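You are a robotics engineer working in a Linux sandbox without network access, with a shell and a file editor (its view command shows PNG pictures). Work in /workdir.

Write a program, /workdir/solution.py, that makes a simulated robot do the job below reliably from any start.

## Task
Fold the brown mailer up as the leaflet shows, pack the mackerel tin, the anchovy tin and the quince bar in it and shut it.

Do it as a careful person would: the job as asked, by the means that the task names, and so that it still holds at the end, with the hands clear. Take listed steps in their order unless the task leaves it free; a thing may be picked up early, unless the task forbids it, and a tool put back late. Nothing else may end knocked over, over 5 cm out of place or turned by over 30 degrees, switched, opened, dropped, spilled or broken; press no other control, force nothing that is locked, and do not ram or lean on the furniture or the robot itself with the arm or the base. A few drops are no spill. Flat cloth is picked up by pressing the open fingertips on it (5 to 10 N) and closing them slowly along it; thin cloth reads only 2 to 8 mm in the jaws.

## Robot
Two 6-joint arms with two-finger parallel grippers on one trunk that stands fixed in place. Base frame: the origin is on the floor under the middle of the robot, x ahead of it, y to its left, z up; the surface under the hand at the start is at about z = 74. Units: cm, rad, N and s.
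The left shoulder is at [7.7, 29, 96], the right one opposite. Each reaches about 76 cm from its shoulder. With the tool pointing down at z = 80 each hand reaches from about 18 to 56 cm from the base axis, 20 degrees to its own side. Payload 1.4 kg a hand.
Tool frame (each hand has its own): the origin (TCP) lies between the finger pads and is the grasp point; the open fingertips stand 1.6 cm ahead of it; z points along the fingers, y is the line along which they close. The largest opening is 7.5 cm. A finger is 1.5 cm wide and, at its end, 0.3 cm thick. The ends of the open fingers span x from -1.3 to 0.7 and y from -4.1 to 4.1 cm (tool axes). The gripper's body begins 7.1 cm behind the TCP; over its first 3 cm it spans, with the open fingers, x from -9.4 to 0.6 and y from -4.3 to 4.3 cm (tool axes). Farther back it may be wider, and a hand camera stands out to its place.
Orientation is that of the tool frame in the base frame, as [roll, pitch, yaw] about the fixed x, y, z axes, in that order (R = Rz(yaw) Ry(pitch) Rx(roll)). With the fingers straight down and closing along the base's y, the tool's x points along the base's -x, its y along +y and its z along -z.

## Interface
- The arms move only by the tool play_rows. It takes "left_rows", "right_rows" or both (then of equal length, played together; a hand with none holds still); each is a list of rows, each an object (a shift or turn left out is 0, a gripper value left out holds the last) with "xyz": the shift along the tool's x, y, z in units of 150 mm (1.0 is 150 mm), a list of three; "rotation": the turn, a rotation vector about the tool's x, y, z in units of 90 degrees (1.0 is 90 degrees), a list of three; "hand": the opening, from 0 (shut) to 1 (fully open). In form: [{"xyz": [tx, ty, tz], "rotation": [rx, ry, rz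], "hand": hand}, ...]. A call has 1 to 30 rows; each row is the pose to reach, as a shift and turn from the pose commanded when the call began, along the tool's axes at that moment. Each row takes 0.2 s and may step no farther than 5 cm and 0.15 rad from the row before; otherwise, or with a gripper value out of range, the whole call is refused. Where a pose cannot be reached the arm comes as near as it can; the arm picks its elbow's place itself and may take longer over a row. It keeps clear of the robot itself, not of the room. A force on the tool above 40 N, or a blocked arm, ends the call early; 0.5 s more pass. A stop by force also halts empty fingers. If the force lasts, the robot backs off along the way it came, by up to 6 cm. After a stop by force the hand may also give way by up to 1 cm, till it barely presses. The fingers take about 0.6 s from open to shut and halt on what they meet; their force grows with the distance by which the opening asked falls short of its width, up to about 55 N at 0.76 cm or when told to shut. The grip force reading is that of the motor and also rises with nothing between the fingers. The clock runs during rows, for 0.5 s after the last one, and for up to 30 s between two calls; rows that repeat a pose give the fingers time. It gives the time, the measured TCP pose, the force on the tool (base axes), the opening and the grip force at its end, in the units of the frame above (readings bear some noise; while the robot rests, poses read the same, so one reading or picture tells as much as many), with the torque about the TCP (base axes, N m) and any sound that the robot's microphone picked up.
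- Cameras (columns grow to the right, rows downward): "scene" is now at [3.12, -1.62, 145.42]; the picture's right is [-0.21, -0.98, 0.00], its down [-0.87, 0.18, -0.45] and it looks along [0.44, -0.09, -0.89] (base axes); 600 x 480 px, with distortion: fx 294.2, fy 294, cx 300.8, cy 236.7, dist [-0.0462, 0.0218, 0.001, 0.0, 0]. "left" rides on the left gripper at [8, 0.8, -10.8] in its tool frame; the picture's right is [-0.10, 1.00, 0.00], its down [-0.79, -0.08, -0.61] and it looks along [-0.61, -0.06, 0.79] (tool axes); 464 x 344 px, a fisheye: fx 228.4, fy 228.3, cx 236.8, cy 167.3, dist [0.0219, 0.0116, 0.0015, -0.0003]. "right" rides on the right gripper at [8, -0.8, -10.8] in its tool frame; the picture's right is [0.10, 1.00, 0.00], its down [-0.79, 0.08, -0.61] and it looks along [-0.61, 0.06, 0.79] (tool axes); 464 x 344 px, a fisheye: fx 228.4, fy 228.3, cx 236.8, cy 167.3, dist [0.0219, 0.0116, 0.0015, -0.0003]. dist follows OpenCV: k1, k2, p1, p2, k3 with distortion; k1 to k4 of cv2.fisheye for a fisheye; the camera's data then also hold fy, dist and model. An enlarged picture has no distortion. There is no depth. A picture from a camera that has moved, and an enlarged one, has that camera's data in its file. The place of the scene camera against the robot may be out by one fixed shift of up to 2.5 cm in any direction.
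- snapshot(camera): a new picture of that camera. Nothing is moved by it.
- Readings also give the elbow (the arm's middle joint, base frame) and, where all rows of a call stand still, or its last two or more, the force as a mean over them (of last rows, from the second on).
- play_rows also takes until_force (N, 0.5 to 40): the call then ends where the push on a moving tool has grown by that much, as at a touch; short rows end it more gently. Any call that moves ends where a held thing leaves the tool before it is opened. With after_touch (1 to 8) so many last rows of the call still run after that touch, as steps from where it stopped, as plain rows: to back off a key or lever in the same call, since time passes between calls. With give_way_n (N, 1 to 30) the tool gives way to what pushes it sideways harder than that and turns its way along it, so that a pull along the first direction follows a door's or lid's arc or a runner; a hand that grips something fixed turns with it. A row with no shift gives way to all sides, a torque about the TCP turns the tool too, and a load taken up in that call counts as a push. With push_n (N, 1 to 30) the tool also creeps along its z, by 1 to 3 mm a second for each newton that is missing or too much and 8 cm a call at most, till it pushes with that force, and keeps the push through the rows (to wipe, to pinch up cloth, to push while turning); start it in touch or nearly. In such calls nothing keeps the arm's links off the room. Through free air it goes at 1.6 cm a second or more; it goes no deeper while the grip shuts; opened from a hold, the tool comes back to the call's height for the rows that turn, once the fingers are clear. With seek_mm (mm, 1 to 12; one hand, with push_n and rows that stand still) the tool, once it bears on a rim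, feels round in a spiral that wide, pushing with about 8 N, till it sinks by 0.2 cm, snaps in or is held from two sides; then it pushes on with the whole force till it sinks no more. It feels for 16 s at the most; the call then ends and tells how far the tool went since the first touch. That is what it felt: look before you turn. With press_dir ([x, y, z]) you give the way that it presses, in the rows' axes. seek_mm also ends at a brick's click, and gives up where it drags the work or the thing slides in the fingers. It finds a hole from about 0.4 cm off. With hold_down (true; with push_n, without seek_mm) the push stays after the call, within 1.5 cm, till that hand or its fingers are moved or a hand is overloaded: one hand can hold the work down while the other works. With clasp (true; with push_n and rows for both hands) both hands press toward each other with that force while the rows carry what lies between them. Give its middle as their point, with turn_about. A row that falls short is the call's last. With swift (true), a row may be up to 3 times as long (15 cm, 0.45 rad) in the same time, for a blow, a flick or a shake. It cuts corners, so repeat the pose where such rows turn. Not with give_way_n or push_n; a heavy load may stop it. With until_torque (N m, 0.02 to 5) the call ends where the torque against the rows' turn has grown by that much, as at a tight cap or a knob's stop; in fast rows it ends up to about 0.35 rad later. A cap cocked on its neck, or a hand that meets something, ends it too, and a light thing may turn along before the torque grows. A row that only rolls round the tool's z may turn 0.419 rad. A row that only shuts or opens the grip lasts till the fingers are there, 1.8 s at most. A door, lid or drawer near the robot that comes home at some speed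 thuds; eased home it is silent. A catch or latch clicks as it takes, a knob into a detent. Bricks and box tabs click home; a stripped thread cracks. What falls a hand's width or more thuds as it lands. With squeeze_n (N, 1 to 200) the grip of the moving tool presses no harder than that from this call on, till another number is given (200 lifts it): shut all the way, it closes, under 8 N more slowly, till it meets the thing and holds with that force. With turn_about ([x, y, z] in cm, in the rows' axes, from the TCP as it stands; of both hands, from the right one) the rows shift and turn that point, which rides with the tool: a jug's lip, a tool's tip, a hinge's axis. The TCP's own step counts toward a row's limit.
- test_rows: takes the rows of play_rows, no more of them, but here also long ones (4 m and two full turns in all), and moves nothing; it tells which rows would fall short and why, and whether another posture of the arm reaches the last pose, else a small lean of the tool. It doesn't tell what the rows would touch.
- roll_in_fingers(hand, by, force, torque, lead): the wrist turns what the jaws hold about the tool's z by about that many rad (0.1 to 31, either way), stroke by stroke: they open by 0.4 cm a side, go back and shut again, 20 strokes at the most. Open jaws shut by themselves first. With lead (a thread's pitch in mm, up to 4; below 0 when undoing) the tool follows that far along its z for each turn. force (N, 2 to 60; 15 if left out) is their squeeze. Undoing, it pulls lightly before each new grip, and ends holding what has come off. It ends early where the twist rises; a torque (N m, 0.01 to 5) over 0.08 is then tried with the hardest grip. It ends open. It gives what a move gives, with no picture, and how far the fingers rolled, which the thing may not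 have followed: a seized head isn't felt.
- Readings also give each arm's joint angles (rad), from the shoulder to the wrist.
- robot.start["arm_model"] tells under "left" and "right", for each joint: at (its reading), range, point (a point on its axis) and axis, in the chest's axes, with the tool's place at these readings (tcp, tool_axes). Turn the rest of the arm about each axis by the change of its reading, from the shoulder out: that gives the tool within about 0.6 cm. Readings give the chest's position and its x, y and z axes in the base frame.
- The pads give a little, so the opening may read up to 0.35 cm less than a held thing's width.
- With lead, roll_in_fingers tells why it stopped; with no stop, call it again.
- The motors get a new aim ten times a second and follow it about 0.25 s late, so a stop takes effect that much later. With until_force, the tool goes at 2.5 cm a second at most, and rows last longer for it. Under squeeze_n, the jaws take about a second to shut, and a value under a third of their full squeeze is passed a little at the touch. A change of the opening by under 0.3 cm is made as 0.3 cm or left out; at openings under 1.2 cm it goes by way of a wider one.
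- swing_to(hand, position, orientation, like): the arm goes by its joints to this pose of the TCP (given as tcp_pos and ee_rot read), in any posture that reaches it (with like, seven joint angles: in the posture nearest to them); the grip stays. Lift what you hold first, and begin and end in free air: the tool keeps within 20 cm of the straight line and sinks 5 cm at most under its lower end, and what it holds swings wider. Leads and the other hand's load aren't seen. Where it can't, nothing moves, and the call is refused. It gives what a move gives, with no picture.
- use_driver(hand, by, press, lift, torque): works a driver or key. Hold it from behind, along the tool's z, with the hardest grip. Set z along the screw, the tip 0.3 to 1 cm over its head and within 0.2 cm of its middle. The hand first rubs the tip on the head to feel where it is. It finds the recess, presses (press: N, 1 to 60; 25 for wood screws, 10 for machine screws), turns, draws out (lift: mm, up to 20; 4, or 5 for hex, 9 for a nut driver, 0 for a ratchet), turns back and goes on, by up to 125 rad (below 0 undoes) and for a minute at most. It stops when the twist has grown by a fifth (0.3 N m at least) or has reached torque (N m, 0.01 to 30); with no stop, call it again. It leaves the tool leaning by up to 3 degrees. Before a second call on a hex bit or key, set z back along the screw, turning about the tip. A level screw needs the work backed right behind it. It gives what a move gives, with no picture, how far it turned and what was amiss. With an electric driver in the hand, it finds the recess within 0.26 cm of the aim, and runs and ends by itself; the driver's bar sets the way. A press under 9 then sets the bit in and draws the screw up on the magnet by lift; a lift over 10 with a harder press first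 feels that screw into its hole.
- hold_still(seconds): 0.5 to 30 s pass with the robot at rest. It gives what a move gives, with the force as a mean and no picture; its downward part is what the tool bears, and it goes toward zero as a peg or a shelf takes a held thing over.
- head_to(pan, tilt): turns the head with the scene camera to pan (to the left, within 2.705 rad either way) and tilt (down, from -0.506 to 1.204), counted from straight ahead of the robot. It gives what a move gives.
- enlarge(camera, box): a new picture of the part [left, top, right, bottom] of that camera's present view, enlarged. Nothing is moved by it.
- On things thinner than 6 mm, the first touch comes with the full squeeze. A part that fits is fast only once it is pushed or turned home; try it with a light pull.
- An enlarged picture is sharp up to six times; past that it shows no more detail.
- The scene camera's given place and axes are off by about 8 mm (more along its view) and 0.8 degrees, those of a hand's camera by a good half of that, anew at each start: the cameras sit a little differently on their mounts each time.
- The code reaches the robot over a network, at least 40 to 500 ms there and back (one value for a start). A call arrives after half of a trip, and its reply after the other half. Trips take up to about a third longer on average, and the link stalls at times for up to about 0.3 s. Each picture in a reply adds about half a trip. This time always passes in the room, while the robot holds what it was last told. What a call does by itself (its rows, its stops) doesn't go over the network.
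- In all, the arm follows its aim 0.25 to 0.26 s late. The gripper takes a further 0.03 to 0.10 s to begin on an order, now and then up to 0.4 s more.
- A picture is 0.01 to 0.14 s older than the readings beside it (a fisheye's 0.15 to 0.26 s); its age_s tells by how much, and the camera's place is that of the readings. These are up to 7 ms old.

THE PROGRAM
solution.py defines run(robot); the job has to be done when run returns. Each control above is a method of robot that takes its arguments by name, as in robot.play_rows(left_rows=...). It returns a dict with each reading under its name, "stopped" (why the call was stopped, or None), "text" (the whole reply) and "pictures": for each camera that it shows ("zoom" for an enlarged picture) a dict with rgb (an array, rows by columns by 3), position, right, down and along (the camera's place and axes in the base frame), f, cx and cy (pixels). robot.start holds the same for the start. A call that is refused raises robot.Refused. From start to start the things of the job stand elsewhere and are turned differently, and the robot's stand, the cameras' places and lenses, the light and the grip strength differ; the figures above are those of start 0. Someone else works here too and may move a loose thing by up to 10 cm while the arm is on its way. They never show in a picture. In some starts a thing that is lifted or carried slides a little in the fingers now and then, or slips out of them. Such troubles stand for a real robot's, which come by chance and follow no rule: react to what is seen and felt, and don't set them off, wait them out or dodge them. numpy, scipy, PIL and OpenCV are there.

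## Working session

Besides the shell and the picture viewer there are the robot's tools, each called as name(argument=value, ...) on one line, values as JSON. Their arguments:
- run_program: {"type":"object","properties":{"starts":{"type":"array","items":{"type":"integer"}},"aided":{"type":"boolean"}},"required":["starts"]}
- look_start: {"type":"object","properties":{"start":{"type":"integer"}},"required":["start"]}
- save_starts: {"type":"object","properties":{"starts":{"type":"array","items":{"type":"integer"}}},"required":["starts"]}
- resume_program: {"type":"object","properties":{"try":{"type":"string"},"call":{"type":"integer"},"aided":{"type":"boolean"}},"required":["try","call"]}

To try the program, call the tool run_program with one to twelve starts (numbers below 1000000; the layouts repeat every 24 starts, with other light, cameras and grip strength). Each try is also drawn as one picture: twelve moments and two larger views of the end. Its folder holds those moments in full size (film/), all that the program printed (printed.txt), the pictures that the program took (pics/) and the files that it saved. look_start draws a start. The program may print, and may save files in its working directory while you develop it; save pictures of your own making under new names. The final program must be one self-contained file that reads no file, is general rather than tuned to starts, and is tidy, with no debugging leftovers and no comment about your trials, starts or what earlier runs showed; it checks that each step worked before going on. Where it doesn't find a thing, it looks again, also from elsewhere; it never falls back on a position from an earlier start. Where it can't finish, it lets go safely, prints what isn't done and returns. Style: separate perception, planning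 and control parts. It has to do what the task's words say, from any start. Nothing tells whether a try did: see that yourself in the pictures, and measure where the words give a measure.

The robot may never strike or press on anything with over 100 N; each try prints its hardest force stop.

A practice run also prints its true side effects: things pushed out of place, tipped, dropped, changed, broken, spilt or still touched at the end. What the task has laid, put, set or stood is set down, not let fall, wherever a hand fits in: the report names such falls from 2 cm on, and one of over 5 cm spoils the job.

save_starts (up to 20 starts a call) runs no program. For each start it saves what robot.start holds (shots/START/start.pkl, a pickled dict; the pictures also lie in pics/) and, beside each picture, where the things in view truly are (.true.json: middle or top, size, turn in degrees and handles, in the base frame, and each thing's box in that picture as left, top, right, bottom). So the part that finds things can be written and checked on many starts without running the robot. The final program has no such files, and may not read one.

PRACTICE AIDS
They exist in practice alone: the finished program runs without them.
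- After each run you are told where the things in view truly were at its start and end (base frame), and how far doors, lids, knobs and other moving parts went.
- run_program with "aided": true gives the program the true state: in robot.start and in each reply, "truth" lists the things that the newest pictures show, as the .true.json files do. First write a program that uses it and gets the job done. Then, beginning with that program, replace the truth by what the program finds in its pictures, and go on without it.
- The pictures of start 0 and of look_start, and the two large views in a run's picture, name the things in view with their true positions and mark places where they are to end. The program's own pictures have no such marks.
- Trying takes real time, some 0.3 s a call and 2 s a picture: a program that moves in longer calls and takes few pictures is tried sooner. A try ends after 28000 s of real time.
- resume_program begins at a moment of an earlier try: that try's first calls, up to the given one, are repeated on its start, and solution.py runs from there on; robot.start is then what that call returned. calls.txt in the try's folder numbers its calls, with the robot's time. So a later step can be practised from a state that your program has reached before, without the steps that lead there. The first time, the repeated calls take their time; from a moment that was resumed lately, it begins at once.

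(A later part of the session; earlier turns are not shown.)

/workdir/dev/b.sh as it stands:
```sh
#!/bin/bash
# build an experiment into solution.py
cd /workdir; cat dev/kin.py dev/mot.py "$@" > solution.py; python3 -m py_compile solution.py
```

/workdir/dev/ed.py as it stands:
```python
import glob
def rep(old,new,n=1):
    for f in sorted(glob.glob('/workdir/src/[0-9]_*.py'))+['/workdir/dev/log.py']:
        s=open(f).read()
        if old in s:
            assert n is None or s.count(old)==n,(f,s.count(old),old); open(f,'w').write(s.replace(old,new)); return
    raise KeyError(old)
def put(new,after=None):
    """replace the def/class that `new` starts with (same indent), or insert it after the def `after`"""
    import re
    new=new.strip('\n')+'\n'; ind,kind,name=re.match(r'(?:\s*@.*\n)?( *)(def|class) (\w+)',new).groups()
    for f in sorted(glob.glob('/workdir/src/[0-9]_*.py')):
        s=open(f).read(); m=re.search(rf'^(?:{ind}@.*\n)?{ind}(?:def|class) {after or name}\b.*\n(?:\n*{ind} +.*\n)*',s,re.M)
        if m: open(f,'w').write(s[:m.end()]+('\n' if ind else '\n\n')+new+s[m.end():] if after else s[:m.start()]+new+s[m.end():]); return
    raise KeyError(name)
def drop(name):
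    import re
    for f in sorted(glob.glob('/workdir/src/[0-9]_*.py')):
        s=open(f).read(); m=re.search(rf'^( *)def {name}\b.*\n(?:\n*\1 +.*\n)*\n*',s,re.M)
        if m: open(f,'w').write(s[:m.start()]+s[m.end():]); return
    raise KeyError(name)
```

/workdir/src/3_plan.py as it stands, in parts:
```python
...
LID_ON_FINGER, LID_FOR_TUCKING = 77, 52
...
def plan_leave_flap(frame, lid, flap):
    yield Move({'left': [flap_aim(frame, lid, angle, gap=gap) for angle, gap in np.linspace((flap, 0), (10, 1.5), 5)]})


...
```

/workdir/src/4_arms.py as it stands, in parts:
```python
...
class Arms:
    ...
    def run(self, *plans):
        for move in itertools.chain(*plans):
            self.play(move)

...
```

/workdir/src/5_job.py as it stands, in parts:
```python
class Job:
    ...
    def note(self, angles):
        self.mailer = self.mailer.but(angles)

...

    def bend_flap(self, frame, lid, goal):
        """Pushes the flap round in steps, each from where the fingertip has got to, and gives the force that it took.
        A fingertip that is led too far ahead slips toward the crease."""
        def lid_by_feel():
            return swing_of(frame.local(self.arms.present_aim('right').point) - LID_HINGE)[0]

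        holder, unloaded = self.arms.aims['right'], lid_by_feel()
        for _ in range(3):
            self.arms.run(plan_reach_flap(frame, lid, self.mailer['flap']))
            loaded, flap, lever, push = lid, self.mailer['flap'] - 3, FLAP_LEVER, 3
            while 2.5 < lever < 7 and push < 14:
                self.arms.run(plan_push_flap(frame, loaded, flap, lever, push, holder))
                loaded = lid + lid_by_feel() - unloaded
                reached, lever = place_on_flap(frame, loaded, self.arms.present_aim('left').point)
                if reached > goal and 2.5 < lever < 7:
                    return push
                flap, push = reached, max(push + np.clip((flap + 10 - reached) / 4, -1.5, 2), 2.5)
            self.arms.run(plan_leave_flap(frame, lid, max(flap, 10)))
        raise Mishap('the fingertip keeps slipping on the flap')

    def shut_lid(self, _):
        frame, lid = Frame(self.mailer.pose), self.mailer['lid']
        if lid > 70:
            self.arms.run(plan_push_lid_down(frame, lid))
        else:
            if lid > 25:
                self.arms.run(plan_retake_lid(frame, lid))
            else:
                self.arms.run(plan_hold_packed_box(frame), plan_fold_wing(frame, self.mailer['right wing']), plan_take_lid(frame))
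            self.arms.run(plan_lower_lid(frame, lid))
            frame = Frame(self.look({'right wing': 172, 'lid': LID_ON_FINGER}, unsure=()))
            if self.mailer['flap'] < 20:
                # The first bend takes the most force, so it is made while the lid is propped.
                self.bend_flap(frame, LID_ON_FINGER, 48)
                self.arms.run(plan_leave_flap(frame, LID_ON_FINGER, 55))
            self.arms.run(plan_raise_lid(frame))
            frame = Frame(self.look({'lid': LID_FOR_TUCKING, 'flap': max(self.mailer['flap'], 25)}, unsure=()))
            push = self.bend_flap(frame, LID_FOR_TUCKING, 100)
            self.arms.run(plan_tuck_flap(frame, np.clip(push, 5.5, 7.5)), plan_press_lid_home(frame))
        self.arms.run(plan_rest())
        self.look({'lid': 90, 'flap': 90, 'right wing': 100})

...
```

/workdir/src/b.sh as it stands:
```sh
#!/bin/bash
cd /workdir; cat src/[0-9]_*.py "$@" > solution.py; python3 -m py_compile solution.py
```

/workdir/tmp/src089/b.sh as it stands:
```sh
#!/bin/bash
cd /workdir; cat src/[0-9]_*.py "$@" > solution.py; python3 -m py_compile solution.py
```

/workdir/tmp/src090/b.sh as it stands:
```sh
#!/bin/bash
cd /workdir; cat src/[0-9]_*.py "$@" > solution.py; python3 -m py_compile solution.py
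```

```bash
cd /workdir && ./py - <<'E'
from ed import *
rep("""    def bend_flap(self, frame, lid, goal):
        \"\"\"Pushes the flap round in steps, each from where the fingertip has got to, and gives the force that it took.
        A fingertip that is led too far ahead slips toward the crease.\"\"\"
""","""    def bend_flap(self, frame, lid, goal, longest_lever):
        \"\"\"Pushes the flap round in steps, each from where the fingertip has got to, and gives the force that it took.
        A fingertip that has slipped toward the crease or past the edge is set on anew.\"\"\"
""")
rep("while 2.5 < lever < 7 and push < 14:","while 2.5 < lever < 7 and push < 14 and flap <= goal:")
rep("if reached > goal and 2.5 < lever < 7:","if reached > goal and 2.5 < lever < longest_lever:")
rep("""            self.arms.run(plan_leave_flap(frame, lid, max(flap, 10)))
""","""            self.arms.run(plan_leave_flap(frame, lid, max(flap, 10)))
            self.note({'flap': max(self.mailer['flap'], 0.35 * flap)})
""")
rep("self.bend_flap(frame, LID_ON_FINGER, 48)","self.bend_flap(frame, LID_ON_FINGER, 48, longest_lever=7)")
rep("self.bend_flap(frame, LID_FOR_TUCKING, 100)","self.bend_flap(frame, LID_FOR_TUCKING, 100, longest_lever=5.8)")
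E
cat dev/res; grep '^== shut the lid' runs/095_start{97,108}/log.txt; src/b.sh dev/log.py; time ./py tmp/f1.py "range(24)"
```

```text
#!/bin/bash
# dev/res RUN CALL [until words] : build solution.py that resumes from that checkpoint
cd /workdir; printf "def run(robot):\n    D.until='$3'\n    try: resume(robot,'/workdir/runs/$1/rec/ck$2.pkl').carry_out()\n    except Done: pass\n" > tmp/res.py; src/b.sh dev/log.py tmp/res.py $4
runs/095_start97/log.txt:== shut the lid (call 452, 823s)
runs/095_start108/log.txt:== shut the lid (call 409, 732s)
24 of 24  max: 40s,178,113 42s,178,113 40s,178,124 47s,178,113 41s,178,112 44s,178,113 41s,178,113 43s,178,113 44s,178,119 41s,178,128 40s,178,113 47s,178,113 47s,178,118 41s,178,112 40s,178,113 45s,178,113 41s,178,113 41s,178,113 41s,178,123 42s,178,121 41s,178,113 40s,178,113 39s,178,127 41s,178,113
real	2m51.581s
user	5m38.031s
sys	0m0.134s
```

```bash
cd /workdir && dev/res 095_start97 452
```

```text
(no output)
```

resume_program(try="095_start97", call=452, aided=true)

```text
start 97: the program ran to its end; ended at 922 s after 51 calls; force stops 0; side effects: none; picture: runs/096_start97/film.png
truly, at the start (base frame, cm): brown mailer middle [54.9, -10.3, 74.1], turned 62.0 degrees; mackerel tin middle [49.3, 31.5, 75.0], turned -111.0 degrees; brown mailer inside top [54.6, -10.1, 74.3], turned 62.0 degrees; anchovy tin middle [51.0, 18.8, 74.9], turned 150.0 degrees; quince bar middle [39.9, -63.6, 74.9], turned 80.0 degrees; brown mailer tuck flap middle [30.2, 2.8, 74.1], turned to -0.0 degrees (shut 90.0, open 0.0); brown mailer left back ear middle [40.5, -17.3, 74.1], turned to 0.0 degrees (shut 90.0, open 0.0); brown mailer left lid wing middle [32.6, -11.6, 74.1], turned to 0.0 degrees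 (shut 90.0, open 0.0); brown mailer right lid wing middle [43.5, 8.8, 74.1], turned to 0.0 degrees (shut 90.0, open 0.0); brown mailer lid middle [38.2, -1.4, 74.1], turned to 0.0 degrees (shut 90.0, open 0.0); brown mailer left wall top middle [46.9, -25.3, 74.1], turned to 0.0 degrees (shut 90.0, open 0.0); brown mailer left inner wall middle [45.3, -28.4, 74.1], turned to 0.0 degrees (shut 90.0, open 0.0); brown mailer left outer wall middle [48.6, -22.2, 74.1], turned to 0.0 degrees (shut 90.0, open 0.0); brown mailer back wall middle [46.5, -5.8, 74.1], turned to -0.0 degrees (shut 90.0, open 0.0); brown mailer right back ear middle [52.6, 5.4, 74.1], turned to 0.0 degrees (shut 90.0, open 0.0); brown mailer left front ear middle [57.2, -26.1, 74.1], turned to -0.0 degrees (shut 90.0, open 0.0)
truly, at the end (base frame, cm): brown mailer middle [42.8, 0.8, 74.1], turned -87.0 degrees; brown mailer left wall top middle [42.2, 10.8, 80.5], turned to 80.1 degrees (shut 90.0, open 0.0); brown mailer left outer wall middle [42.1, 11.1, 77.3], turned to 89.6 degrees (shut 90.0, open 0.0); brown mailer right wall top middle [43.4, -9.2, 80.5], turned to 80.1 degrees (shut 90.0, open 0.0); brown mailer left inner wall middle [42.2, 10.4, 77.5], turned to 99.2 degrees (shut 90.0, open 0.0); brown mailer left lid wing middle [42.2, 9.8, 77.9], turned to 95.6 degrees (shut 90.0, open 0.0); brown mailer right outer wall middle [43.4, -9.5, 77.3], turned to 89.6 degrees (shut 90.0, open 0.0); brown mailer right inner wall middle [43.3, -8.8, 77.5], turned to 99.1 degrees (shut 90.0, open 0.0); brown mailer right lid wing middle [43.3, -7.8, 77.9], turned to 103.3 degrees (shut 90.0, open 0.0)
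truly, parts that move: brown mailer tuck flap turns from 90 (shut) to 0 (open) degrees: -0 at the start, -2.4 to 121 on the way, 88.4 at the end; brown mailer left back ear turns from 90 (shut) to 0 (open) degrees: 0 at the start, -31.6 to 172 on the way, 89.6 at the end; brown mailer left lid wing turns from 90 (shut) to 0 (open) degrees: 0 at the start, 0 to 172 on the way, 95.6 at the end; brown mailer right lid wing turns from 90 (shut) to 0 (open) degrees: 0 at the start, 0 to 172 on the way, 103.3 at the end; brown mailer lid turns from 90 (shut) to 0 (open) degrees: 0 at the start, -10.2 to 91.2 on the way, 91.2 at the end; brown mailer left wall top turns from 90 (shut) to 0 (open) degrees: 0 at the start, 0 to 99.4 on the way, 80.1 at the end; brown mailer left inner wall turns from 90 (shut) to 0 (open) degrees: 0 at the start, 0 to 109.6 on the way, 99.2 at the end; brown mailer left outer wall turns from 90 (shut) to 0 (open) degrees: 0 at the start, 0 to 90.4 on the way, 89.6 at the end
503 The mailer is folded, packed and shut.
```

```bash
cd /workdir && awk '/raise_lid/{f=1} f' runs/096_start97/log.txt | sed -e 's/[maq]:[^ ]*//g' -e 's/|r.*//' | cut -c1-120 | head -30; dev/res 095_start108 409
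```

```text
478 raise_lid0 box 42.7,0.4,-85 Ld=51  
480 reach_flap0 |l -1.3,-7.6,16.7 
   servo L52 T22 r4.7 F3.0
481 push_flap0 Tk=36 |l -1.5,-8.6,14.6 
   servo L53 T29 r5.0 F3.8
482 push_flap0 Tk=41 |l -1.5,-8.6,13.8 
   servo L54 T35 r4.7 F4.7
483 push_flap0 Ld=54 Tk=51 |l -1.7,-9.2,12.7 d-0.4,-0.6,-0.3 
   servo L55 T45 r5.3 F4.7
484 push_flap0 Tk=63 |l -1.9,-9.0,11.5 d-0.6,-1.1,-0.8 
   servo L55 T58 r5.4 F4.0
485 push_flap0 Tk=71 |l -1.9,-8.4,10.7 d-0.6,-1.1,-0.8 
   servo L55 T68 r5.3 F4.1
486 push_flap0 Tk=78  |l -1.9,-8.1,10.2 d-0.6,-0.9,-0.6 
   servo L55 T75 r5.2 F4.7
487 push_flap0 Tk=90 |l -2.0,-7.3,9.6 d-0.7,-0.4,-0.8 
   servo L55 T87 r5.2 F4.3
488 push_flap0 Tk=103 |l -2.0,-6.1,9.0 d-0.7,-0.0,-0.9 
489 tuck_flap0 Tk=119  |l -2.1,-4.6,9.1 d-0.9,0.3,-0.8 
490 tuck_flap1 box 43.0,0.5,-87 Ld=73 |l -2.1,-4.9,6.2 d-1.1,0.9,-0.3 
491 press_lid_home0 Tk=100 |l -2.4,-3.7,12.5 
492 press_lid_home1 |l -2.9,4.3,9.2 
493 press_lid_home2 |l -3.2,4.0,7.2 
494 press_lid_home3 box 42.8,0.8,-87 Ld=91 
495 press_lid_home4 rw=103 
496 press_lid_home5 
497 press_lid_home6 Tk=88 |l -6.1,3.8,11.6 d-0.0,-0.2,-1.0 
498 press_lid_home7 
499 rest0 |l -42.0,-13.2,20.0 
   seen Ld=51 Tk=25
```

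resume_program(try="095_start108", call=409, aided=true)

```text
start 108: the program ran to its end; ended at 839 s after 60 calls; force stops 0; side effects: none; picture: runs/097_start108/film.png
truly, at the start (base frame, cm): brown mailer middle [50.1, -8.7, 74.1], turned 9.0 degrees; mackerel tin middle [61.2, 24.7, 75.0], turned 82.0 degrees; brown mailer inside top [50.1, -8.3, 74.3], turned 9.0 degrees; anchovy tin middle [37.5, 37.8, 74.9], turned 178.0 degrees; quince bar middle [40.0, -42.1, 74.9], turned -79.0 degrees; brown mailer left inner wall middle [30.0, -12.0, 74.1], turned to 0.0 degrees (shut 90.0, open 0.0); brown mailer left wall top middle [33.4, -11.4, 74.1], turned to 0.0 degrees (shut 90.0, open 0.0); brown mailer left outer wall middle [36.8, -10.9, 74.1], turned to 0.0 degrees (shut 90.0, open 0.0); brown mailer left back ear middle [35.9, -1.5, 74.1], turned to 0.0 degrees (shut 90.0, open 0.0); brown mailer left front ear middle [38.9, -20.1, 74.1], turned to -0.0 degrees (shut 90.0, open 0.0); brown mailer left lid wing middle [35.7, 8.2, 74.1], turned to 0.0 degrees (shut 90.0, open 0.0); brown mailer tuck flap middle [45.6, 18.9, 74.1], turned to -0.0 degrees (shut 90.0, open 0.0); brown mailer lid middle [47.1, 10.0, 74.1], turned to 0.0 degrees (shut 90.0, open 0.0); brown mailer back wall middle [48.6, 0.7, 74.1], turned to -0.0 degrees (shut 90.0, open 0.0); brown mailer front wall middle [51.6, -18.1, 74.1], turned to 0.0 degrees (shut 90.0, open 0.0); brown mailer right lid wing middle [58.5, 12.0, 74.1], turned to 0.0 degrees (shut 90.0, open 0.0)
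truly, at the end (base frame, cm): brown mailer middle [42.4, 0.4, 74.1], turned -87.0 degrees; brown mailer left wall top middle [41.9, 10.4, 80.5], turned to 80.8 degrees (shut 90.0, open 0.0); brown mailer right wall top middle [42.9, -9.6, 80.5], turned to 81.4 degrees (shut 90.0, open 0.0); brown mailer left outer wall middle [41.9, 10.8, 77.3], turned to 89.6 degrees (shut 90.0, open 0.0); brown mailer left inner wall middle [42.0, 10.1, 77.5], turned to 98.4 degrees (shut 90.0, open 0.0); brown mailer right outer wall middle [42.9, -9.9, 77.3], turned to 89.6 degrees (shut 90.0, open 0.0); brown mailer right inner wall middle [42.9, -9.2, 77.4], turned to 97.8 degrees (shut 90.0, open 0.0); brown mailer right lid wing middle [42.9, -8.2, 77.9], turned to 103.3 degrees (shut 90.0, open 0.0)
truly, parts that move: brown mailer left inner wall turns from 90 (shut) to 0 (open) degrees: 0 at the start, 0 to 101.6 on the way, 98.4 at the end; brown mailer left wall top turns from 90 (shut) to 0 (open) degrees: 0 at the start, 0 to 99.1 on the way, 80.8 at the end; brown mailer left outer wall turns from 90 (shut) to 0 (open) degrees: 0 at the start, 0 to 90.4 on the way, 89.6 at the end; brown mailer left back ear turns from 90 (shut) to 0 (open) degrees: 0 at the start, -33.3 to 172 on the way, 89.6 at the end; brown mailer left front ear turns from 90 (shut) to 0 (open) degrees: -0 at the start, -33 to 168.4 on the way, 89.6 at the end; brown mailer left lid wing turns from 90 (shut) to 0 (open) degrees: 0 at the start, 0 to 172 on the way, 95.1 at the end; brown mailer tuck flap turns from 90 (shut) to 0 (open) degrees: -0 at the start, -2.2 to 118.3 on the way, 88.5 at the end; brown mailer lid turns from 90 (shut) to 0 (open) degrees: 0 at the start, -10.3 to 91.1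 on the way, 91.1 at the end
469 The mailer is folded, packed and shut.
```

```bash
cd /workdir && awk '/raise_lid/{f=1} f' runs/097_start108/log.txt | sed -e 's/[maq]:[^ ]*//g' -e 's/|r.*//' | cut -c1-120 | head -50
```

```text
435 raise_lid0 box 42.4,0.1,-85 Ld=52 
437 reach_flap0 |l -1.4,-7.5,17.1 d-0.0,0.0,0.7 
   servo L52 T22 r4.7 F3.0
438 push_flap0 Tk=30 |l -1.6,-8.3,14.9 
   servo L53 T25 r4.9 F4.8
439 push_flap0 Tk=38 |l -1.7,-8.8,13.9 d-0.3,-0.7,-0.2 
   servo L54 T34 r5.2 F4.9
440 push_flap0 Ld=55 Tk=43 |l -1.5,-8.5,13.2 d-0.1,-0.7,-0.0 
   servo L55 T39 r4.8 F6.1
441 push_flap0 Tk=56 |l -2.1,-9.3,11.4 d-0.7,-1.0,-1.1 
   servo L55 T57 r6.0 F4.6
442 push_flap0 Tk=66 |l -2.2,-8.7,10.4 d-0.8,-1.6,-1.3 
   servo L55 T69 r6.0 F4.2
443 push_flap0 Tk=72 |l -2.3,-8.2,10.1 d-0.9,-1.6,-1.1 
   servo L54 T76 r5.9 F5.0
444 push_flap0 Tk=81 |l -2.2,-7.6,9.5 d-0.9,-1.3,-1.4 
   servo L53 T85 r5.9 F5.2
445 push_flap0 Tk=92  |l -2.2,-6.7,8.9 d-1.0,-0.9,-1.8 
   servo L53 T96 r5.9 F4.9
446 push_flap0 Tk=100 |l -2.2,-6.0,8.6 d-1.0,-0.8,-1.8 
447 leave_flap0 Ld=52 Tk=38 |l -1.1,-7.1,17.7 
448 reach_flap0 |l -1.0,-7.9,16.1 
   servo L52 T34 r4.7 F3.0
449 push_flap0 Tk=53 |l -1.8,-8.8,13.0 d-0.7,-0.5,-0.7 
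   servo L52 T49 r5.3 F2.5
450 push_flap0 Tk=66 |l -1.7,-8.1,12.0 d-0.6,-0.7,-0.6 
   servo L53 T61 r4.9 F2.5
451 push_flap0 Tk=73 |l -1.4,-7.5,11.6 
   servo L53 T68 r4.5 F3.2
452 push_flap0 Tk=82 |l -1.4,-7.1,10.9 
   servo L53 T78 r4.6 F3.2
453 push_flap0 Tk=94 |l -1.3,-6.4,10.1 
   servo L53 T90 r4.6 F2.6
454 push_flap0 Tk=103 |l -1.3,-5.8,9.5 
455 tuck_flap0 Tk=118  |l -1.7,-4.3,9.5 d-0.5,0.3,-0.3 
456 tuck_flap1 box 42.6,0.1,-88 Ld=73 |l -2.0,-4.9,6.5 d-0.9,0.6,-0.1 
457 press_lid_home0 Tk=100 |l -2.5,-3.7,12.6 
458 press_lid_home1 |l -2.9,4.7,9.6 d0.2,0.2,0.8 
459 press_lid_home2 |l -3.4,4.3,7.2 
460 press_lid_home3 box 42.4,0.4,-87 Ld=91 
461 press_lid_home4 rw=103 
462 press_lid_home5 
463 press_lid_home6 Tk=88 |l -6.2,4.2,11.6 d-0.0,-0.2,-1.0 
464 press_lid_home7 
465 rest0 |l -42.5,-12.8,19.9 
   seen Ld=39 Tk=10
469 rest0 |l -42.3,-13.1,19.7 
   side view 88.8,74.1
!! The mailer is folded, packed and shut.
```

```bash
cd /workdir && src/b.sh dev/log.py && rm -rf tmp/src098 && cp -r src tmp/src098; df -h /workdir | tail -1
```

```text
/dev/vda        252G  6.5G   75G   8% /
```

run_program(starts=[99,120,122,127,130,133,135,136,137,138,140,142], aided=true)

```text
start 99: the program ran to its end; ended at 781 s after 457 calls; force stops 0; side effects: none; picture: runs/098_start99/film.png
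truly, at the start (base frame, cm): brown mailer middle [43.4, -6.8, 74.1], turned -1.0 degrees; mackerel tin middle [50.6, 42.0, 75.0], turned 24.0 degrees; brown mailer inside top [43.4, -6.4, 74.3], turned -1.0 degrees; anchovy tin middle [36.6, 34.1, 74.9], turned 171.0 degrees; quince bar middle [49.2, -32.1, 74.9], turned -57.0 degrees; brown mailer left lid wing middle [32.3, 12.5, 74.1], turned to 0.0 degrees (shut 90.0, open 0.0); brown mailer left outer wall middle [29.9, -6.5, 74.1], turned to -0.0 degrees (shut 90.0, open 0.0); brown mailer left wall top middle [26.4, -6.4, 74.1], turned to 0.0 degrees (shut 90.0, open 0.0); brown mailer left front ear middle [30.3, -15.9, 74.1], turned to -0.0 degrees (shut 90.0, open 0.0); brown mailer left inner wall middle [22.9, -6.3, 74.1], turned to 0.0 degrees (shut 90.0, open 0.0); brown mailer left back ear middle [30.7, 2.9, 74.1], turned to 0.0 degrees (shut 90.0, open 0.0); brown mailer front wall middle [43.1, -16.4, 74.1], turned to 0.0 degrees (shut 90.0, open 0.0); brown mailer lid middle [43.8, 12.1, 74.1], turned to 0.0 degrees (shut 90.0, open 0.0); brown mailer tuck flap middle [44.1, 21.1, 74.1], turned to -0.0 degrees (shut 90.0, open 0.0); brown mailer back wall middle [43.6, 2.7, 74.1], turned to -0.0 degrees (shut 90.0, open 0.0); brown mailer right outer wall middle [56.9, -7.2, 74.1], turned to 0.0 degrees (shut 90.0, open 0.0)
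truly, at the end (base frame, cm): brown mailer middle [42.7, 0.4, 74.1], turned -89.0 degrees; brown mailer left wall top middle [42.5, 10.5, 80.5], turned to 81.0 degrees (shut 90.0, open 0.0); brown mailer left outer wall middle [42.5, 10.8, 77.3], turned to 89.6 degrees (shut 90.0, open 0.0); brown mailer right wall top middle [42.8, -9.6, 80.5], turned to 81.7 degrees (shut 90.0, open 0.0); brown mailer left inner wall middle [42.6, 10.1, 77.5], turned to 98.3 degrees (shut 90.0, open 0.0); brown mailer left lid wing middle [42.6, 9.4, 77.9], turned to 95.3 degrees (shut 90.0, open 0.0); brown mailer right outer wall middle [42.8, -9.9, 77.3], turned to 89.6 degrees (shut 90.0, open 0.0); brown mailer right inner wall middle [42.8, -9.2, 77.4], turned to 97.6 degrees (shut 90.0, open 0.0); brown mailer right lid wing middle [42.8, -8.2, 77.9], turned to 103.3 degrees (shut 90.0, open 0.0)
truly, parts that move: brown mailer left lid wing turns from 90 (shut) to 0 (open) degrees: 0 at the start, 0 to 172 on the way, 95.3 at the end; brown mailer left outer wall turns from 90 (shut) to 0 (open) degrees: -0 at the start, -0 to 90.4 on the way, 89.6 at the end; brown mailer left wall top turns from 90 (shut) to 0 (open) degrees: 0 at the start, 0 to 99.1 on the way, 81 at the end; brown mailer left front ear turns from 90 (shut) to 0 (open) degrees: -0 at the start, -32.1 to 172 on the way, 89.6 at the end; brown mailer left inner wall turns from 90 (shut) to 0 (open) degrees: 0 at the start, 0 to 100.6 on the way, 98.3 at the end; brown mailer left back ear turns from 90 (shut) to 0 (open) degrees: 0 at the start, -32.7 to 172 on the way, 89.6 at the end; brown mailer front wall turns from 90 (shut) to 0 (open) degrees: 0 at the start, 0 to 150.4 on the way, 89.2 at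 the end; brown mailer lid turns from 90 (shut) to 0 (open) degrees: 0 at the start, -9.7 to 91 on the way, 91 at the end
457 The mailer is folded, packed and shut.

start 120: the program ran to its end; ended at 883 s after 465 calls; force stops 0; side effects: none; picture: runs/098_start120/film.png
truly, at the start (base frame, cm): brown mailer middle [42.2, 1.6, 74.1], turned -140.0 degrees; mackerel tin middle [50.4, 32.3, 75.0], turned -24.0 degrees; brown mailer inside top [42.5, 1.3, 74.3], turned -140.0 degrees; anchovy tin middle [36.5, 24.1, 74.9], turned -176.0 degrees; quince bar middle [37.9, -48.6, 74.9], turned 59.0 degrees; brown mailer right inner wall middle [26.7, -11.6, 74.1], turned to 0.0 degrees (shut 90.0, open 0.0); brown mailer right wall top middle [29.3, -9.4, 74.1], turned to 0.0 degrees (shut 90.0, open 0.0); brown mailer right outer wall middle [31.9, -7.1, 74.1], turned to 0.0 degrees (shut 90.0, open 0.0); brown mailer right back ear middle [38.5, -13.9, 74.1], turned to 0.0 degrees (shut 90.0, open 0.0); brown mailer front wall middle [36.0, 8.9, 74.1], turned to 0.0 degrees (shut 90.0, open 0.0); brown mailer right front ear middle [26.3, 0.5, 74.1], turned to -0.0 degrees (shut 90.0, open 0.0); brown mailer right lid wing middle [45.8, -20.4, 74.1], turned to 0.0 degrees (shut 90.0, open 0.0); brown mailer left front ear middle [45.9, 17.1, 74.1], turned to -0.0 degrees (shut 90.0, open 0.0); brown mailer back wall middle [48.4, -5.7, 74.1], turned to -0.0 degrees (shut 90.0, open 0.0); brown mailer lid middle [54.5, -12.8, 74.1], turned to 0.0 degrees (shut 90.0, open 0.0); brown mailer left outer wall middle [52.5, 10.4, 74.1], turned to 0.0 degrees (shut 90.0, open 0.0)
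truly, at the end (base frame, cm): brown mailer middle [42.4, 0.4, 74.1], turned -86.0 degrees; brown mailer left wall top middle [41.7, 10.4, 80.5], turned to 79.7 degrees (shut 90.0, open 0.0); brown mailer right wall top middle [43.1, -9.6, 80.5], turned to 80.3 degrees (shut 90.0, open 0.0); brown mailer left outer wall middle [41.7, 10.7, 77.3], turned to 89.7 degrees (shut 90.0, open 0.0); brown mailer left inner wall middle [41.8, 10.0, 77.5], turned to 99.5 degrees (shut 90.0, open 0.0); brown mailer left lid wing middle [41.8, 9.4, 77.9], turned to 95.3 degrees (shut 90.0, open 0.0); brown mailer right outer wall middle [43.1, -9.9, 77.3], turned to 89.6 degrees (shut 90.0, open 0.0); brown mailer right inner wall middle [43.1, -9.2, 77.5], turned to 98.9 degrees (shut 90.0, open 0.0); brown mailer right lid wing middle [43.0, -8.2, 77.9], turned to 103.3 degrees (shut 90.0, open 0.0); leaflet middle [69.7, -50.8, 87.3], turned -97.0 degrees
truly, parts that move: brown mailer right inner wall turns from 90 (shut) to 0 (open) degrees: 0 at the start, -0.1 to 110 on the way, 98.9 at the end; brown mailer right wall top turns from 90 (shut) to 0 (open) degrees: 0 at the start, -0.1 to 99.2 on the way, 80.3 at the end; brown mailer right outer wall turns from 90 (shut) to 0 (open) degrees: 0 at the start, 0 to 90.4 on the way, 89.6 at the end; brown mailer right back ear turns from 90 (shut) to 0 (open) degrees: 0 at the start, -31 to 170.6 on the way, 89.6 at the end; brown mailer front wall turns from 90 (shut) to 0 (open) degrees: 0 at the start, -0.2 to 149.4 on the way, 89.2 at the end; brown mailer right front ear turns from 90 (shut) to 0 (open) degrees: -0 at the start, -28.9 to 172 on the way, 89.6 at the end; brown mailer right lid wing turns from 90 (shut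) to 0 (open) degrees: 0 at the start, 0 to 172 on the way, 103.3 at the end; brown mailer left front ear turns from 90 (shut) to 0 (open) degrees: -0 at the start, -28.9 to 172 on the way, 89.6 at the end
465 The mailer is folded, packed and shut.

start 122: the program ran to its end; ended at 766 s after 404 calls; force stops 0; side effects: none; picture: runs/098_start122/film.png
truly, at the start (base frame, cm): brown mailer middle [46.0, 16.4, 74.1], turned -152.0 degrees; mackerel tin middle [61.7, 40.3, 75.0], turned 116.0 degrees; brown mailer inside top [46.2, 16.0, 74.3], turned -152.0 degrees; anchovy tin middle [46.6, 51.0, 74.9], turned -124.0 degrees; quince bar middle [43.6, -31.6, 74.9], turned -51.0 degrees; brown mailer right inner wall middle [28.1, 6.7, 74.1], turned to -0.0 degrees (shut 90.0, open 0.0); brown mailer right wall top middle [31.1, 8.3, 74.1], turned to -0.0 degrees (shut 90.0, open 0.0); brown mailer right back ear middle [39.2, 2.0, 74.1], turned to 0.0 degrees (shut 90.0, open 0.0); brown mailer right outer wall middle [34.1, 10.0, 74.1], turned to -0.0 degrees (shut 90.0, open 0.0); brown mailer right lid wing middle [44.9, -5.9, 74.1], turned to 0.0 degrees (shut 90.0, open 0.0); brown mailer right front ear middle [30.2, 18.5, 74.1], turned to -0.0 degrees (shut 90.0, open 0.0); brown mailer front wall middle [41.5, 24.8, 74.1], turned to 0.0 degrees (shut 90.0, open 0.0); brown mailer back wall middle [50.6, 8.0, 74.1], turned to -0.0 degrees (shut 90.0, open 0.0); brown mailer left front ear middle [52.8, 30.8, 74.1], turned to -0.0 degrees (shut 90.0, open 0.0); brown mailer lid middle [55.0, -0.3, 74.1], turned to -0.0 degrees (shut 90.0, open 0.0); brown mailer left outer wall middle [57.9, 22.8, 74.1], turned to 0.0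 degrees (shut 90.0, open 0.0)
truly, at the end (base frame, cm): brown mailer middle [43.1, 0.4, 74.1], turned -86.0 degrees; brown mailer left wall top middle [42.4, 10.4, 80.5], turned to 80.2 degrees (shut 90.0, open 0.0); brown mailer right wall top middle [43.8, -9.6, 80.5], turned to 80.9 degrees (shut 90.0, open 0.0); brown mailer left outer wall middle [42.4, 10.7, 77.3], turned to 89.6 degrees (shut 90.0, open 0.0); brown mailer left inner wall middle [42.4, 10.0, 77.5], turned to 99.0 degrees (shut 90.0, open 0.0); brown mailer right outer wall middle [43.8, -9.9, 77.3], turned to 89.6 degrees (shut 90.0, open 0.0); brown mailer right inner wall middle [43.7, -9.2, 77.5], turned to 98.4 degrees (shut 90.0, open 0.0); brown mailer right lid wing middle [43.7, -8.2, 77.9], turned to 103.3 degrees (shut 90.0, open 0.0)
truly, parts that move: brown mailer right inner wall turns from 90 (shut) to 0 (open) degrees: -0 at the start, -0 to 110.5 on the way, 98.4 at the end; brown mailer right wall top turns from 90 (shut) to 0 (open) degrees: -0 at the start, -0 to 99.1 on the way, 80.9 at the end; brown mailer right back ear turns from 90 (shut) to 0 (open) degrees: 0 at the start, -34.4 to 172 on the way, 89.6 at the end; brown mailer right outer wall turns from 90 (shut) to 0 (open) degrees: -0 at the start, -0.9 to 90.4 on the way, 89.6 at the end; brown mailer right lid wing turns from 90 (shut) to 0 (open) degrees: 0 at the start, 0 to 172 on the way, 103.3 at the end; brown mailer right front ear turns from 90 (shut) to 0 (open) degrees: -0 at the start, -30.2 to 172 on the way, 89.6 at the end; brown mailer front wall turns from 90 (shut) to 0 (open) degrees: 0 at the start, 0 to 149.8 on the way, 89.3 at the end; brown mailer back wall turns from 90 (shut)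 to 0 (open) degrees: -0 at the start, -0.1 to 151 on the way, 91.1 at the end
123 Trying to raise the front wall: the left fingers stand 0.0 cm apart, which does not fit the front wall.
404 The mailer is folded, packed and shut.

start 127: the program ran to its end; ended at 921 s after 418 calls; force stops 0; side effects: none; picture: runs/098_start127/film.png
truly, at the start (base frame, cm): brown mailer middle [43.1, 2.7, 74.1], turned -58.0 degrees; mackerel tin middle [54.9, 34.9, 75.0], turned -45.0 degrees; brown mailer inside top [43.4, 2.9, 74.3], turned -58.0 degrees; anchovy tin middle [30.0, 48.7, 74.9], turned 98.0 degrees; quince bar middle [41.5, -27.9, 74.9], turned -51.0 degrees; brown mailer front wall middle [35.0, -2.3, 74.1], turned to 0.0 degrees (shut 90.0, open 0.0); brown mailer left inner wall middle [32.3, 20.0, 74.1], turned to 0.0 degrees (shut 90.0, open 0.0); brown mailer left wall top middle [34.1, 17.1, 74.1], turned to 0.0 degrees (shut 90.0, open 0.0); brown mailer left front ear middle [28.3, 8.6, 74.1], turned to -0.0 degrees (shut 90.0, open 0.0); brown mailer left outer wall middle [35.9, 14.2, 74.1], turned to 0.0 degrees (shut 90.0, open 0.0); brown mailer left back ear middle [44.2, 18.6, 74.1], turned to 0.0 degrees (shut 90.0, open 0.0); brown mailer right front ear middle [41.9, -13.2, 74.1], turned to -0.0 degrees (shut 90.0, open 0.0); brown mailer left lid wing middle [53.1, 22.7, 74.1], turned to 0.0 degrees (shut 90.0, open 0.0); brown mailer right outer wall middle [50.3, -8.7, 74.1], turned to 0.0 degrees (shut 90.0, open 0.0); brown mailer right wall top middle [52.1, -11.7, 74.1], turned to 0.0 degrees (shut 90.0, open 0.0); brown mailer back wall middle [51.2, 7.8, 74.1], turned to -0.0 degrees (shut 90.0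, open 0.0)
truly, at the end (base frame, cm): brown mailer middle [42.3, -0.1, 74.1], turned -85.0 degrees; brown mailer left wall top middle [41.5, 9.9, 80.5], turned to 80.3 degrees (shut 90.0, open 0.0); brown mailer right wall top middle [43.1, -10.1, 80.5], turned to 80.6 degrees (shut 90.0, open 0.0); brown mailer left outer wall middle [41.5, 10.2, 77.3], turned to 89.6 degrees (shut 90.0, open 0.0); brown mailer left inner wall middle [41.5, 9.5, 77.5], turned to 99.0 degrees (shut 90.0, open 0.0); brown mailer right outer wall middle [43.2, -10.4, 77.3], turned to 89.6 degrees (shut 90.0, open 0.0); brown mailer left lid wing middle [41.6, 8.8, 77.9], turned to 95.6 degrees (shut 90.0, open 0.0); brown mailer right inner wall middle [43.1, -9.7, 77.5], turned to 98.7 degrees (shut 90.0, open 0.0); brown mailer right lid wing middle [43.0, -8.7, 77.9], turned to 103.3 degrees (shut 90.0, open 0.0)
truly, parts that move: brown mailer front wall turns from 90 (shut) to 0 (open) degrees: 0 at the start, 0 to 150.2 on the way, 89.3 at the end; brown mailer left inner wall turns from 90 (shut) to 0 (open) degrees: 0 at the start, 0 to 100.5 on the way, 99 at the end; brown mailer left wall top turns from 90 (shut) to 0 (open) degrees: 0 at the start, 0 to 99.3 on the way, 80.3 at the end; brown mailer left front ear turns from 90 (shut) to 0 (open) degrees: -0 at the start, -31.3 to 168.7 on the way, 89.6 at the end; brown mailer left outer wall turns from 90 (shut) to 0 (open) degrees: 0 at the start, 0 to 90.4 on the way, 89.6 at the end; brown mailer left back ear turns from 90 (shut) to 0 (open) degrees: 0 at the start, -31.2 to 172 on the way, 89.6 at the end; brown mailer right front ear turns from 90 (shut) to 0 (open) degrees: -0 at the start, -31.3 to 172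 on the way, 89.6 at the end; brown mailer left lid wing turns from 90 (shut) to 0 (open) degrees: 0 at the start, 0 to 172 on the way, 95.6 at the end
418 The mailer is folded, packed and shut.

start 130: the program ran to its end; ended at 840 s after 387 calls; force stops 0; side effects: none; picture: runs/098_start130/film.png
truly, at the start (base frame, cm): brown mailer middle [43.8, 6.4, 74.1], turned 172.0 degrees; mackerel tin middle [65.0, 37.3, 75.0], turned -129.0 degrees; brown mailer inside top [43.7, 6.0, 74.3], turned 172.0 degrees; anchovy tin middle [37.8, 29.6, 74.9], turned -65.0 degrees; quince bar middle [43.7, -40.7, 74.9], turned -121.0 degrees; brown mailer right front ear middle [32.4, 17.6, 74.1], turned to -0.0 degrees (shut 90.0, open 0.0); brown mailer right lid wing middle [29.6, -10.8, 74.1], turned to 0.0 degrees (shut 90.0, open 0.0); brown mailer right back ear middle [29.7, -1.1, 74.1], turned to 0.0 degrees (shut 90.0, open 0.0); brown mailer lid middle [41.1, -12.3, 74.1], turned to 0.0 degrees (shut 90.0, open 0.0); brown mailer back wall middle [42.4, -3.0, 74.1], turned to -0.0 degrees (shut 90.0, open 0.0); brown mailer front wall middle [45.1, 15.8, 74.1], turned to 0.0 degrees (shut 90.0, open 0.0); brown mailer right outer wall middle [30.4, 8.4, 74.1], turned to -0.0 degrees (shut 90.0, open 0.0); brown mailer right wall top middle [27.0, 8.9, 74.1], turned to 0.0 degrees (shut 90.0, open 0.0); brown mailer tuck flap middle [39.8, -21.3, 74.1], turned to -0.0 degrees (shut 90.0, open 0.0); brown mailer right inner wall middle [23.6, 9.4, 74.1], turned to 0.0 degrees (shut 90.0, open 0.0); brown mailer left lid wing middle [52.5, -14.1, 74.1], turned to 0.0 degrees (shut 90.0, open 0.0)
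truly, at the end (base frame, cm): brown mailer middle [42.7, 1.0, 74.1], turned -86.0 degrees; brown mailer left wall top middle [41.9, 11.0, 80.5], turned to 80.6 degrees (shut 90.0, open 0.0); brown mailer left outer wall middle [41.9, 11.3, 77.3], turned to 89.6 degrees (shut 90.0, open 0.0); brown mailer left inner wall middle [42.0, 10.6, 77.5], turned to 98.7 degrees (shut 90.0, open 0.0); brown mailer right wall top middle [43.4, -9.0, 80.5], turned to 81.5 degrees (shut 90.0, open 0.0); brown mailer left lid wing middle [42.0, 9.9, 77.9], turned to 96.1 degrees (shut 90.0, open 0.0); brown mailer right outer wall middle [43.5, -9.3, 77.3], turned to 89.6 degrees (shut 90.0, open 0.0); brown mailer right inner wall middle [43.4, -8.6, 77.4], turned to 97.8 degrees (shut 90.0, open 0.0); brown mailer right lid wing middle [43.3, -7.6, 77.9], turned to 103.3 degrees (shut 90.0, open 0.0)
truly, parts that move: brown mailer right front ear turns from 90 (shut) to 0 (open) degrees: -0 at the start, -29.4 to 172 on the way, 89.6 at the end; brown mailer right lid wing turns from 90 (shut) to 0 (open) degrees: 0 at the start, 0 to 172 on the way, 103.3 at the end; brown mailer right back ear turns from 90 (shut) to 0 (open) degrees: 0 at the start, -26.6 to 169.1 on the way, 89.6 at the end; brown mailer lid turns from 90 (shut) to 0 (open) degrees: 0 at the start, -8.4 to 91.1 on the way, 91.1 at the end; brown mailer back wall turns from 90 (shut) to 0 (open) degrees: -0 at the start, -0 to 148.5 on the way, 91 at the end; brown mailer front wall turns from 90 (shut) to 0 (open) degrees: 0 at the start, 0 to 149.5 on the way, 89.3 at the end; brown mailer right outer wall turns from 90 (shut) to 0 (open) degrees: -0 at the start, -0 to 90.4 on the way, 89.6 at the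 end; brown mailer right wall top turns from 90 (shut) to 0 (open) degrees: 0 at the start, 0 to 98.8 on the way, 81.5 at the end
387 The mailer is folded, packed and shut.

start 133: the program ran to its end; ended at 834 s after 404 calls; force stops 0; side effects: none; picture: runs/098_start133/film.png
truly, at the start (base frame, cm): brown mailer middle [48.6, 5.0, 74.1], turned -173.0 degrees; mackerel tin middle [52.2, 34.3, 75.0], turned -98.0 degrees; brown mailer inside top [48.6, 4.6, 74.3], turned -173.0 degrees; anchovy tin middle [30.5, 42.4, 74.9], turned -60.0 degrees; quince bar middle [37.5, -32.6, 74.9], turned 41.0 degrees; brown mailer right back ear middle [36.9, -5.9, 74.1], turned to 0.0 degrees (shut 90.0, open 0.0); brown mailer right lid wing middle [39.4, -15.3, 74.1], turned to 0.0 degrees (shut 90.0, open 0.0); brown mailer right wall top middle [31.7, 3.0, 74.1], turned to 0.0 degrees (shut 90.0, open 0.0); brown mailer right inner wall middle [28.3, 2.6, 74.1], turned to 0.0 degrees (shut 90.0, open 0.0); brown mailer right outer wall middle [35.2, 3.4, 74.1], turned to 0.0 degrees (shut 90.0, open 0.0); brown mailer back wall middle [49.7, -4.5, 74.1], turned to -0.0 degrees (shut 90.0, open 0.0); brown mailer lid middle [50.8, -13.8, 74.1], turned to 0.0 degrees (shut 90.0, open 0.0); brown mailer right front ear middle [34.7, 12.8, 74.1], turned to -0.0 degrees (shut 90.0, open 0.0); brown mailer tuck flap middle [51.9, -22.8, 74.1], turned to -0.0 degrees (shut 90.0, open 0.0); brown mailer front wall middle [47.5, 14.4, 74.1], turned to 0.0 degrees (shut 90.0, open 0.0); brown mailer left lid wing middle [62.3, -12.6, 74.1], turned to 0.0 degrees (shut 90.0, open 0.0)
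truly, at the end (base frame, cm): brown mailer middle [43.1, 1.0, 74.1], turned -86.0 degrees; brown mailer left wall top middle [42.4, 11.0, 80.5], turned to 80.2 degrees (shut 90.0, open 0.0); brown mailer left outer wall middle [42.4, 11.4, 77.3], turned to 89.6 degrees (shut 90.0, open 0.0); brown mailer left inner wall middle [42.4, 10.6, 77.5], turned to 99.0 degrees (shut 90.0, open 0.0); brown mailer right wall top middle [43.7, -9.0, 80.5], turned to 80.8 degrees (shut 90.0, open 0.0); brown mailer left lid wing middle [42.5, 10.0, 77.9], turned to 95.8 degrees (shut 90.0, open 0.0); brown mailer right outer wall middle [43.7, -9.3, 77.3], turned to 89.6 degrees (shut 90.0, open 0.0); brown mailer right inner wall middle [43.7, -8.6, 77.5], turned to 98.5 degrees (shut 90.0, open 0.0); brown mailer right lid wing middle [43.6, -7.6, 77.9], turned to 103.3 degrees (shut 90.0, open 0.0)
truly, parts that move: brown mailer right back ear turns from 90 (shut) to 0 (open) degrees: 0 at the start, -29.8 to 169.9 on the way, 89.6 at the end; brown mailer right lid wing turns from 90 (shut) to 0 (open) degrees: 0 at the start, 0 to 172 on the way, 103.3 at the end; brown mailer right wall top turns from 90 (shut) to 0 (open) degrees: 0 at the start, 0 to 99.1 on the way, 80.8 at the end; brown mailer right inner wall turns from 90 (shut) to 0 (open) degrees: 0 at the start, 0 to 110.9 on the way, 98.5 at the end; brown mailer right outer wall turns from 90 (shut) to 0 (open) degrees: 0 at the start, 0 to 90.4 on the way, 89.6 at the end; brown mailer back wall turns from 90 (shut) to 0 (open) degrees: -0 at the start, -0 to 149.7 on the way, 90.9 at the end; brown mailer lid turns from 90 (shut) to 0 (open) degrees: 0 at the start, -8.8 to 91.3 on the way, 91.2 at the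 end; brown mailer right front ear turns from 90 (shut) to 0 (open) degrees: -0 at the start, -28.5 to 172 on the way, 89.6 at the end
404 The mailer is folded, packed and shut.

start 135: the program ran to its end; ended at 805 s after 419 calls; force stops 0; side effects: none; picture: runs/098_start135/film.png
truly, at the start (base frame, cm): brown mailer middle [39.9, 6.1, 74.1], turned -94.0 degrees; mackerel tin middle [35.8, 42.4, 75.0], turned 137.0 degrees; brown mailer inside top [40.3, 6.1, 74.3], turned -94.0 degrees; anchovy tin middle [52.7, 38.8, 74.9], turned -65.0 degrees; quince bar middle [59.5, -16.2, 74.9], turned 51.0 degrees; brown mailer right inner wall middle [38.5, -14.2, 74.1], turned to 0.0 degrees (shut 90.0, open 0.0); brown mailer right wall top middle [38.8, -10.8, 74.1], turned to 0.0 degrees (shut 90.0, open 0.0); brown mailer right outer wall middle [39.0, -7.3, 74.1], turned to 0.0 degrees (shut 90.0, open 0.0); brown mailer left inner wall middle [41.2, 26.5, 74.1], turned to 0.0 degrees (shut 90.0, open 0.0); brown mailer right back ear middle [48.4, -7.3, 74.1], turned to 0.0 degrees (shut 90.0, open 0.0); brown mailer right front ear middle [29.6, -6.1, 74.1], turned to -0.0 degrees (shut 90.0, open 0.0); brown mailer left wall top middle [41.0, 23.1, 74.1], turned to 0.0 degrees (shut 90.0, open 0.0)
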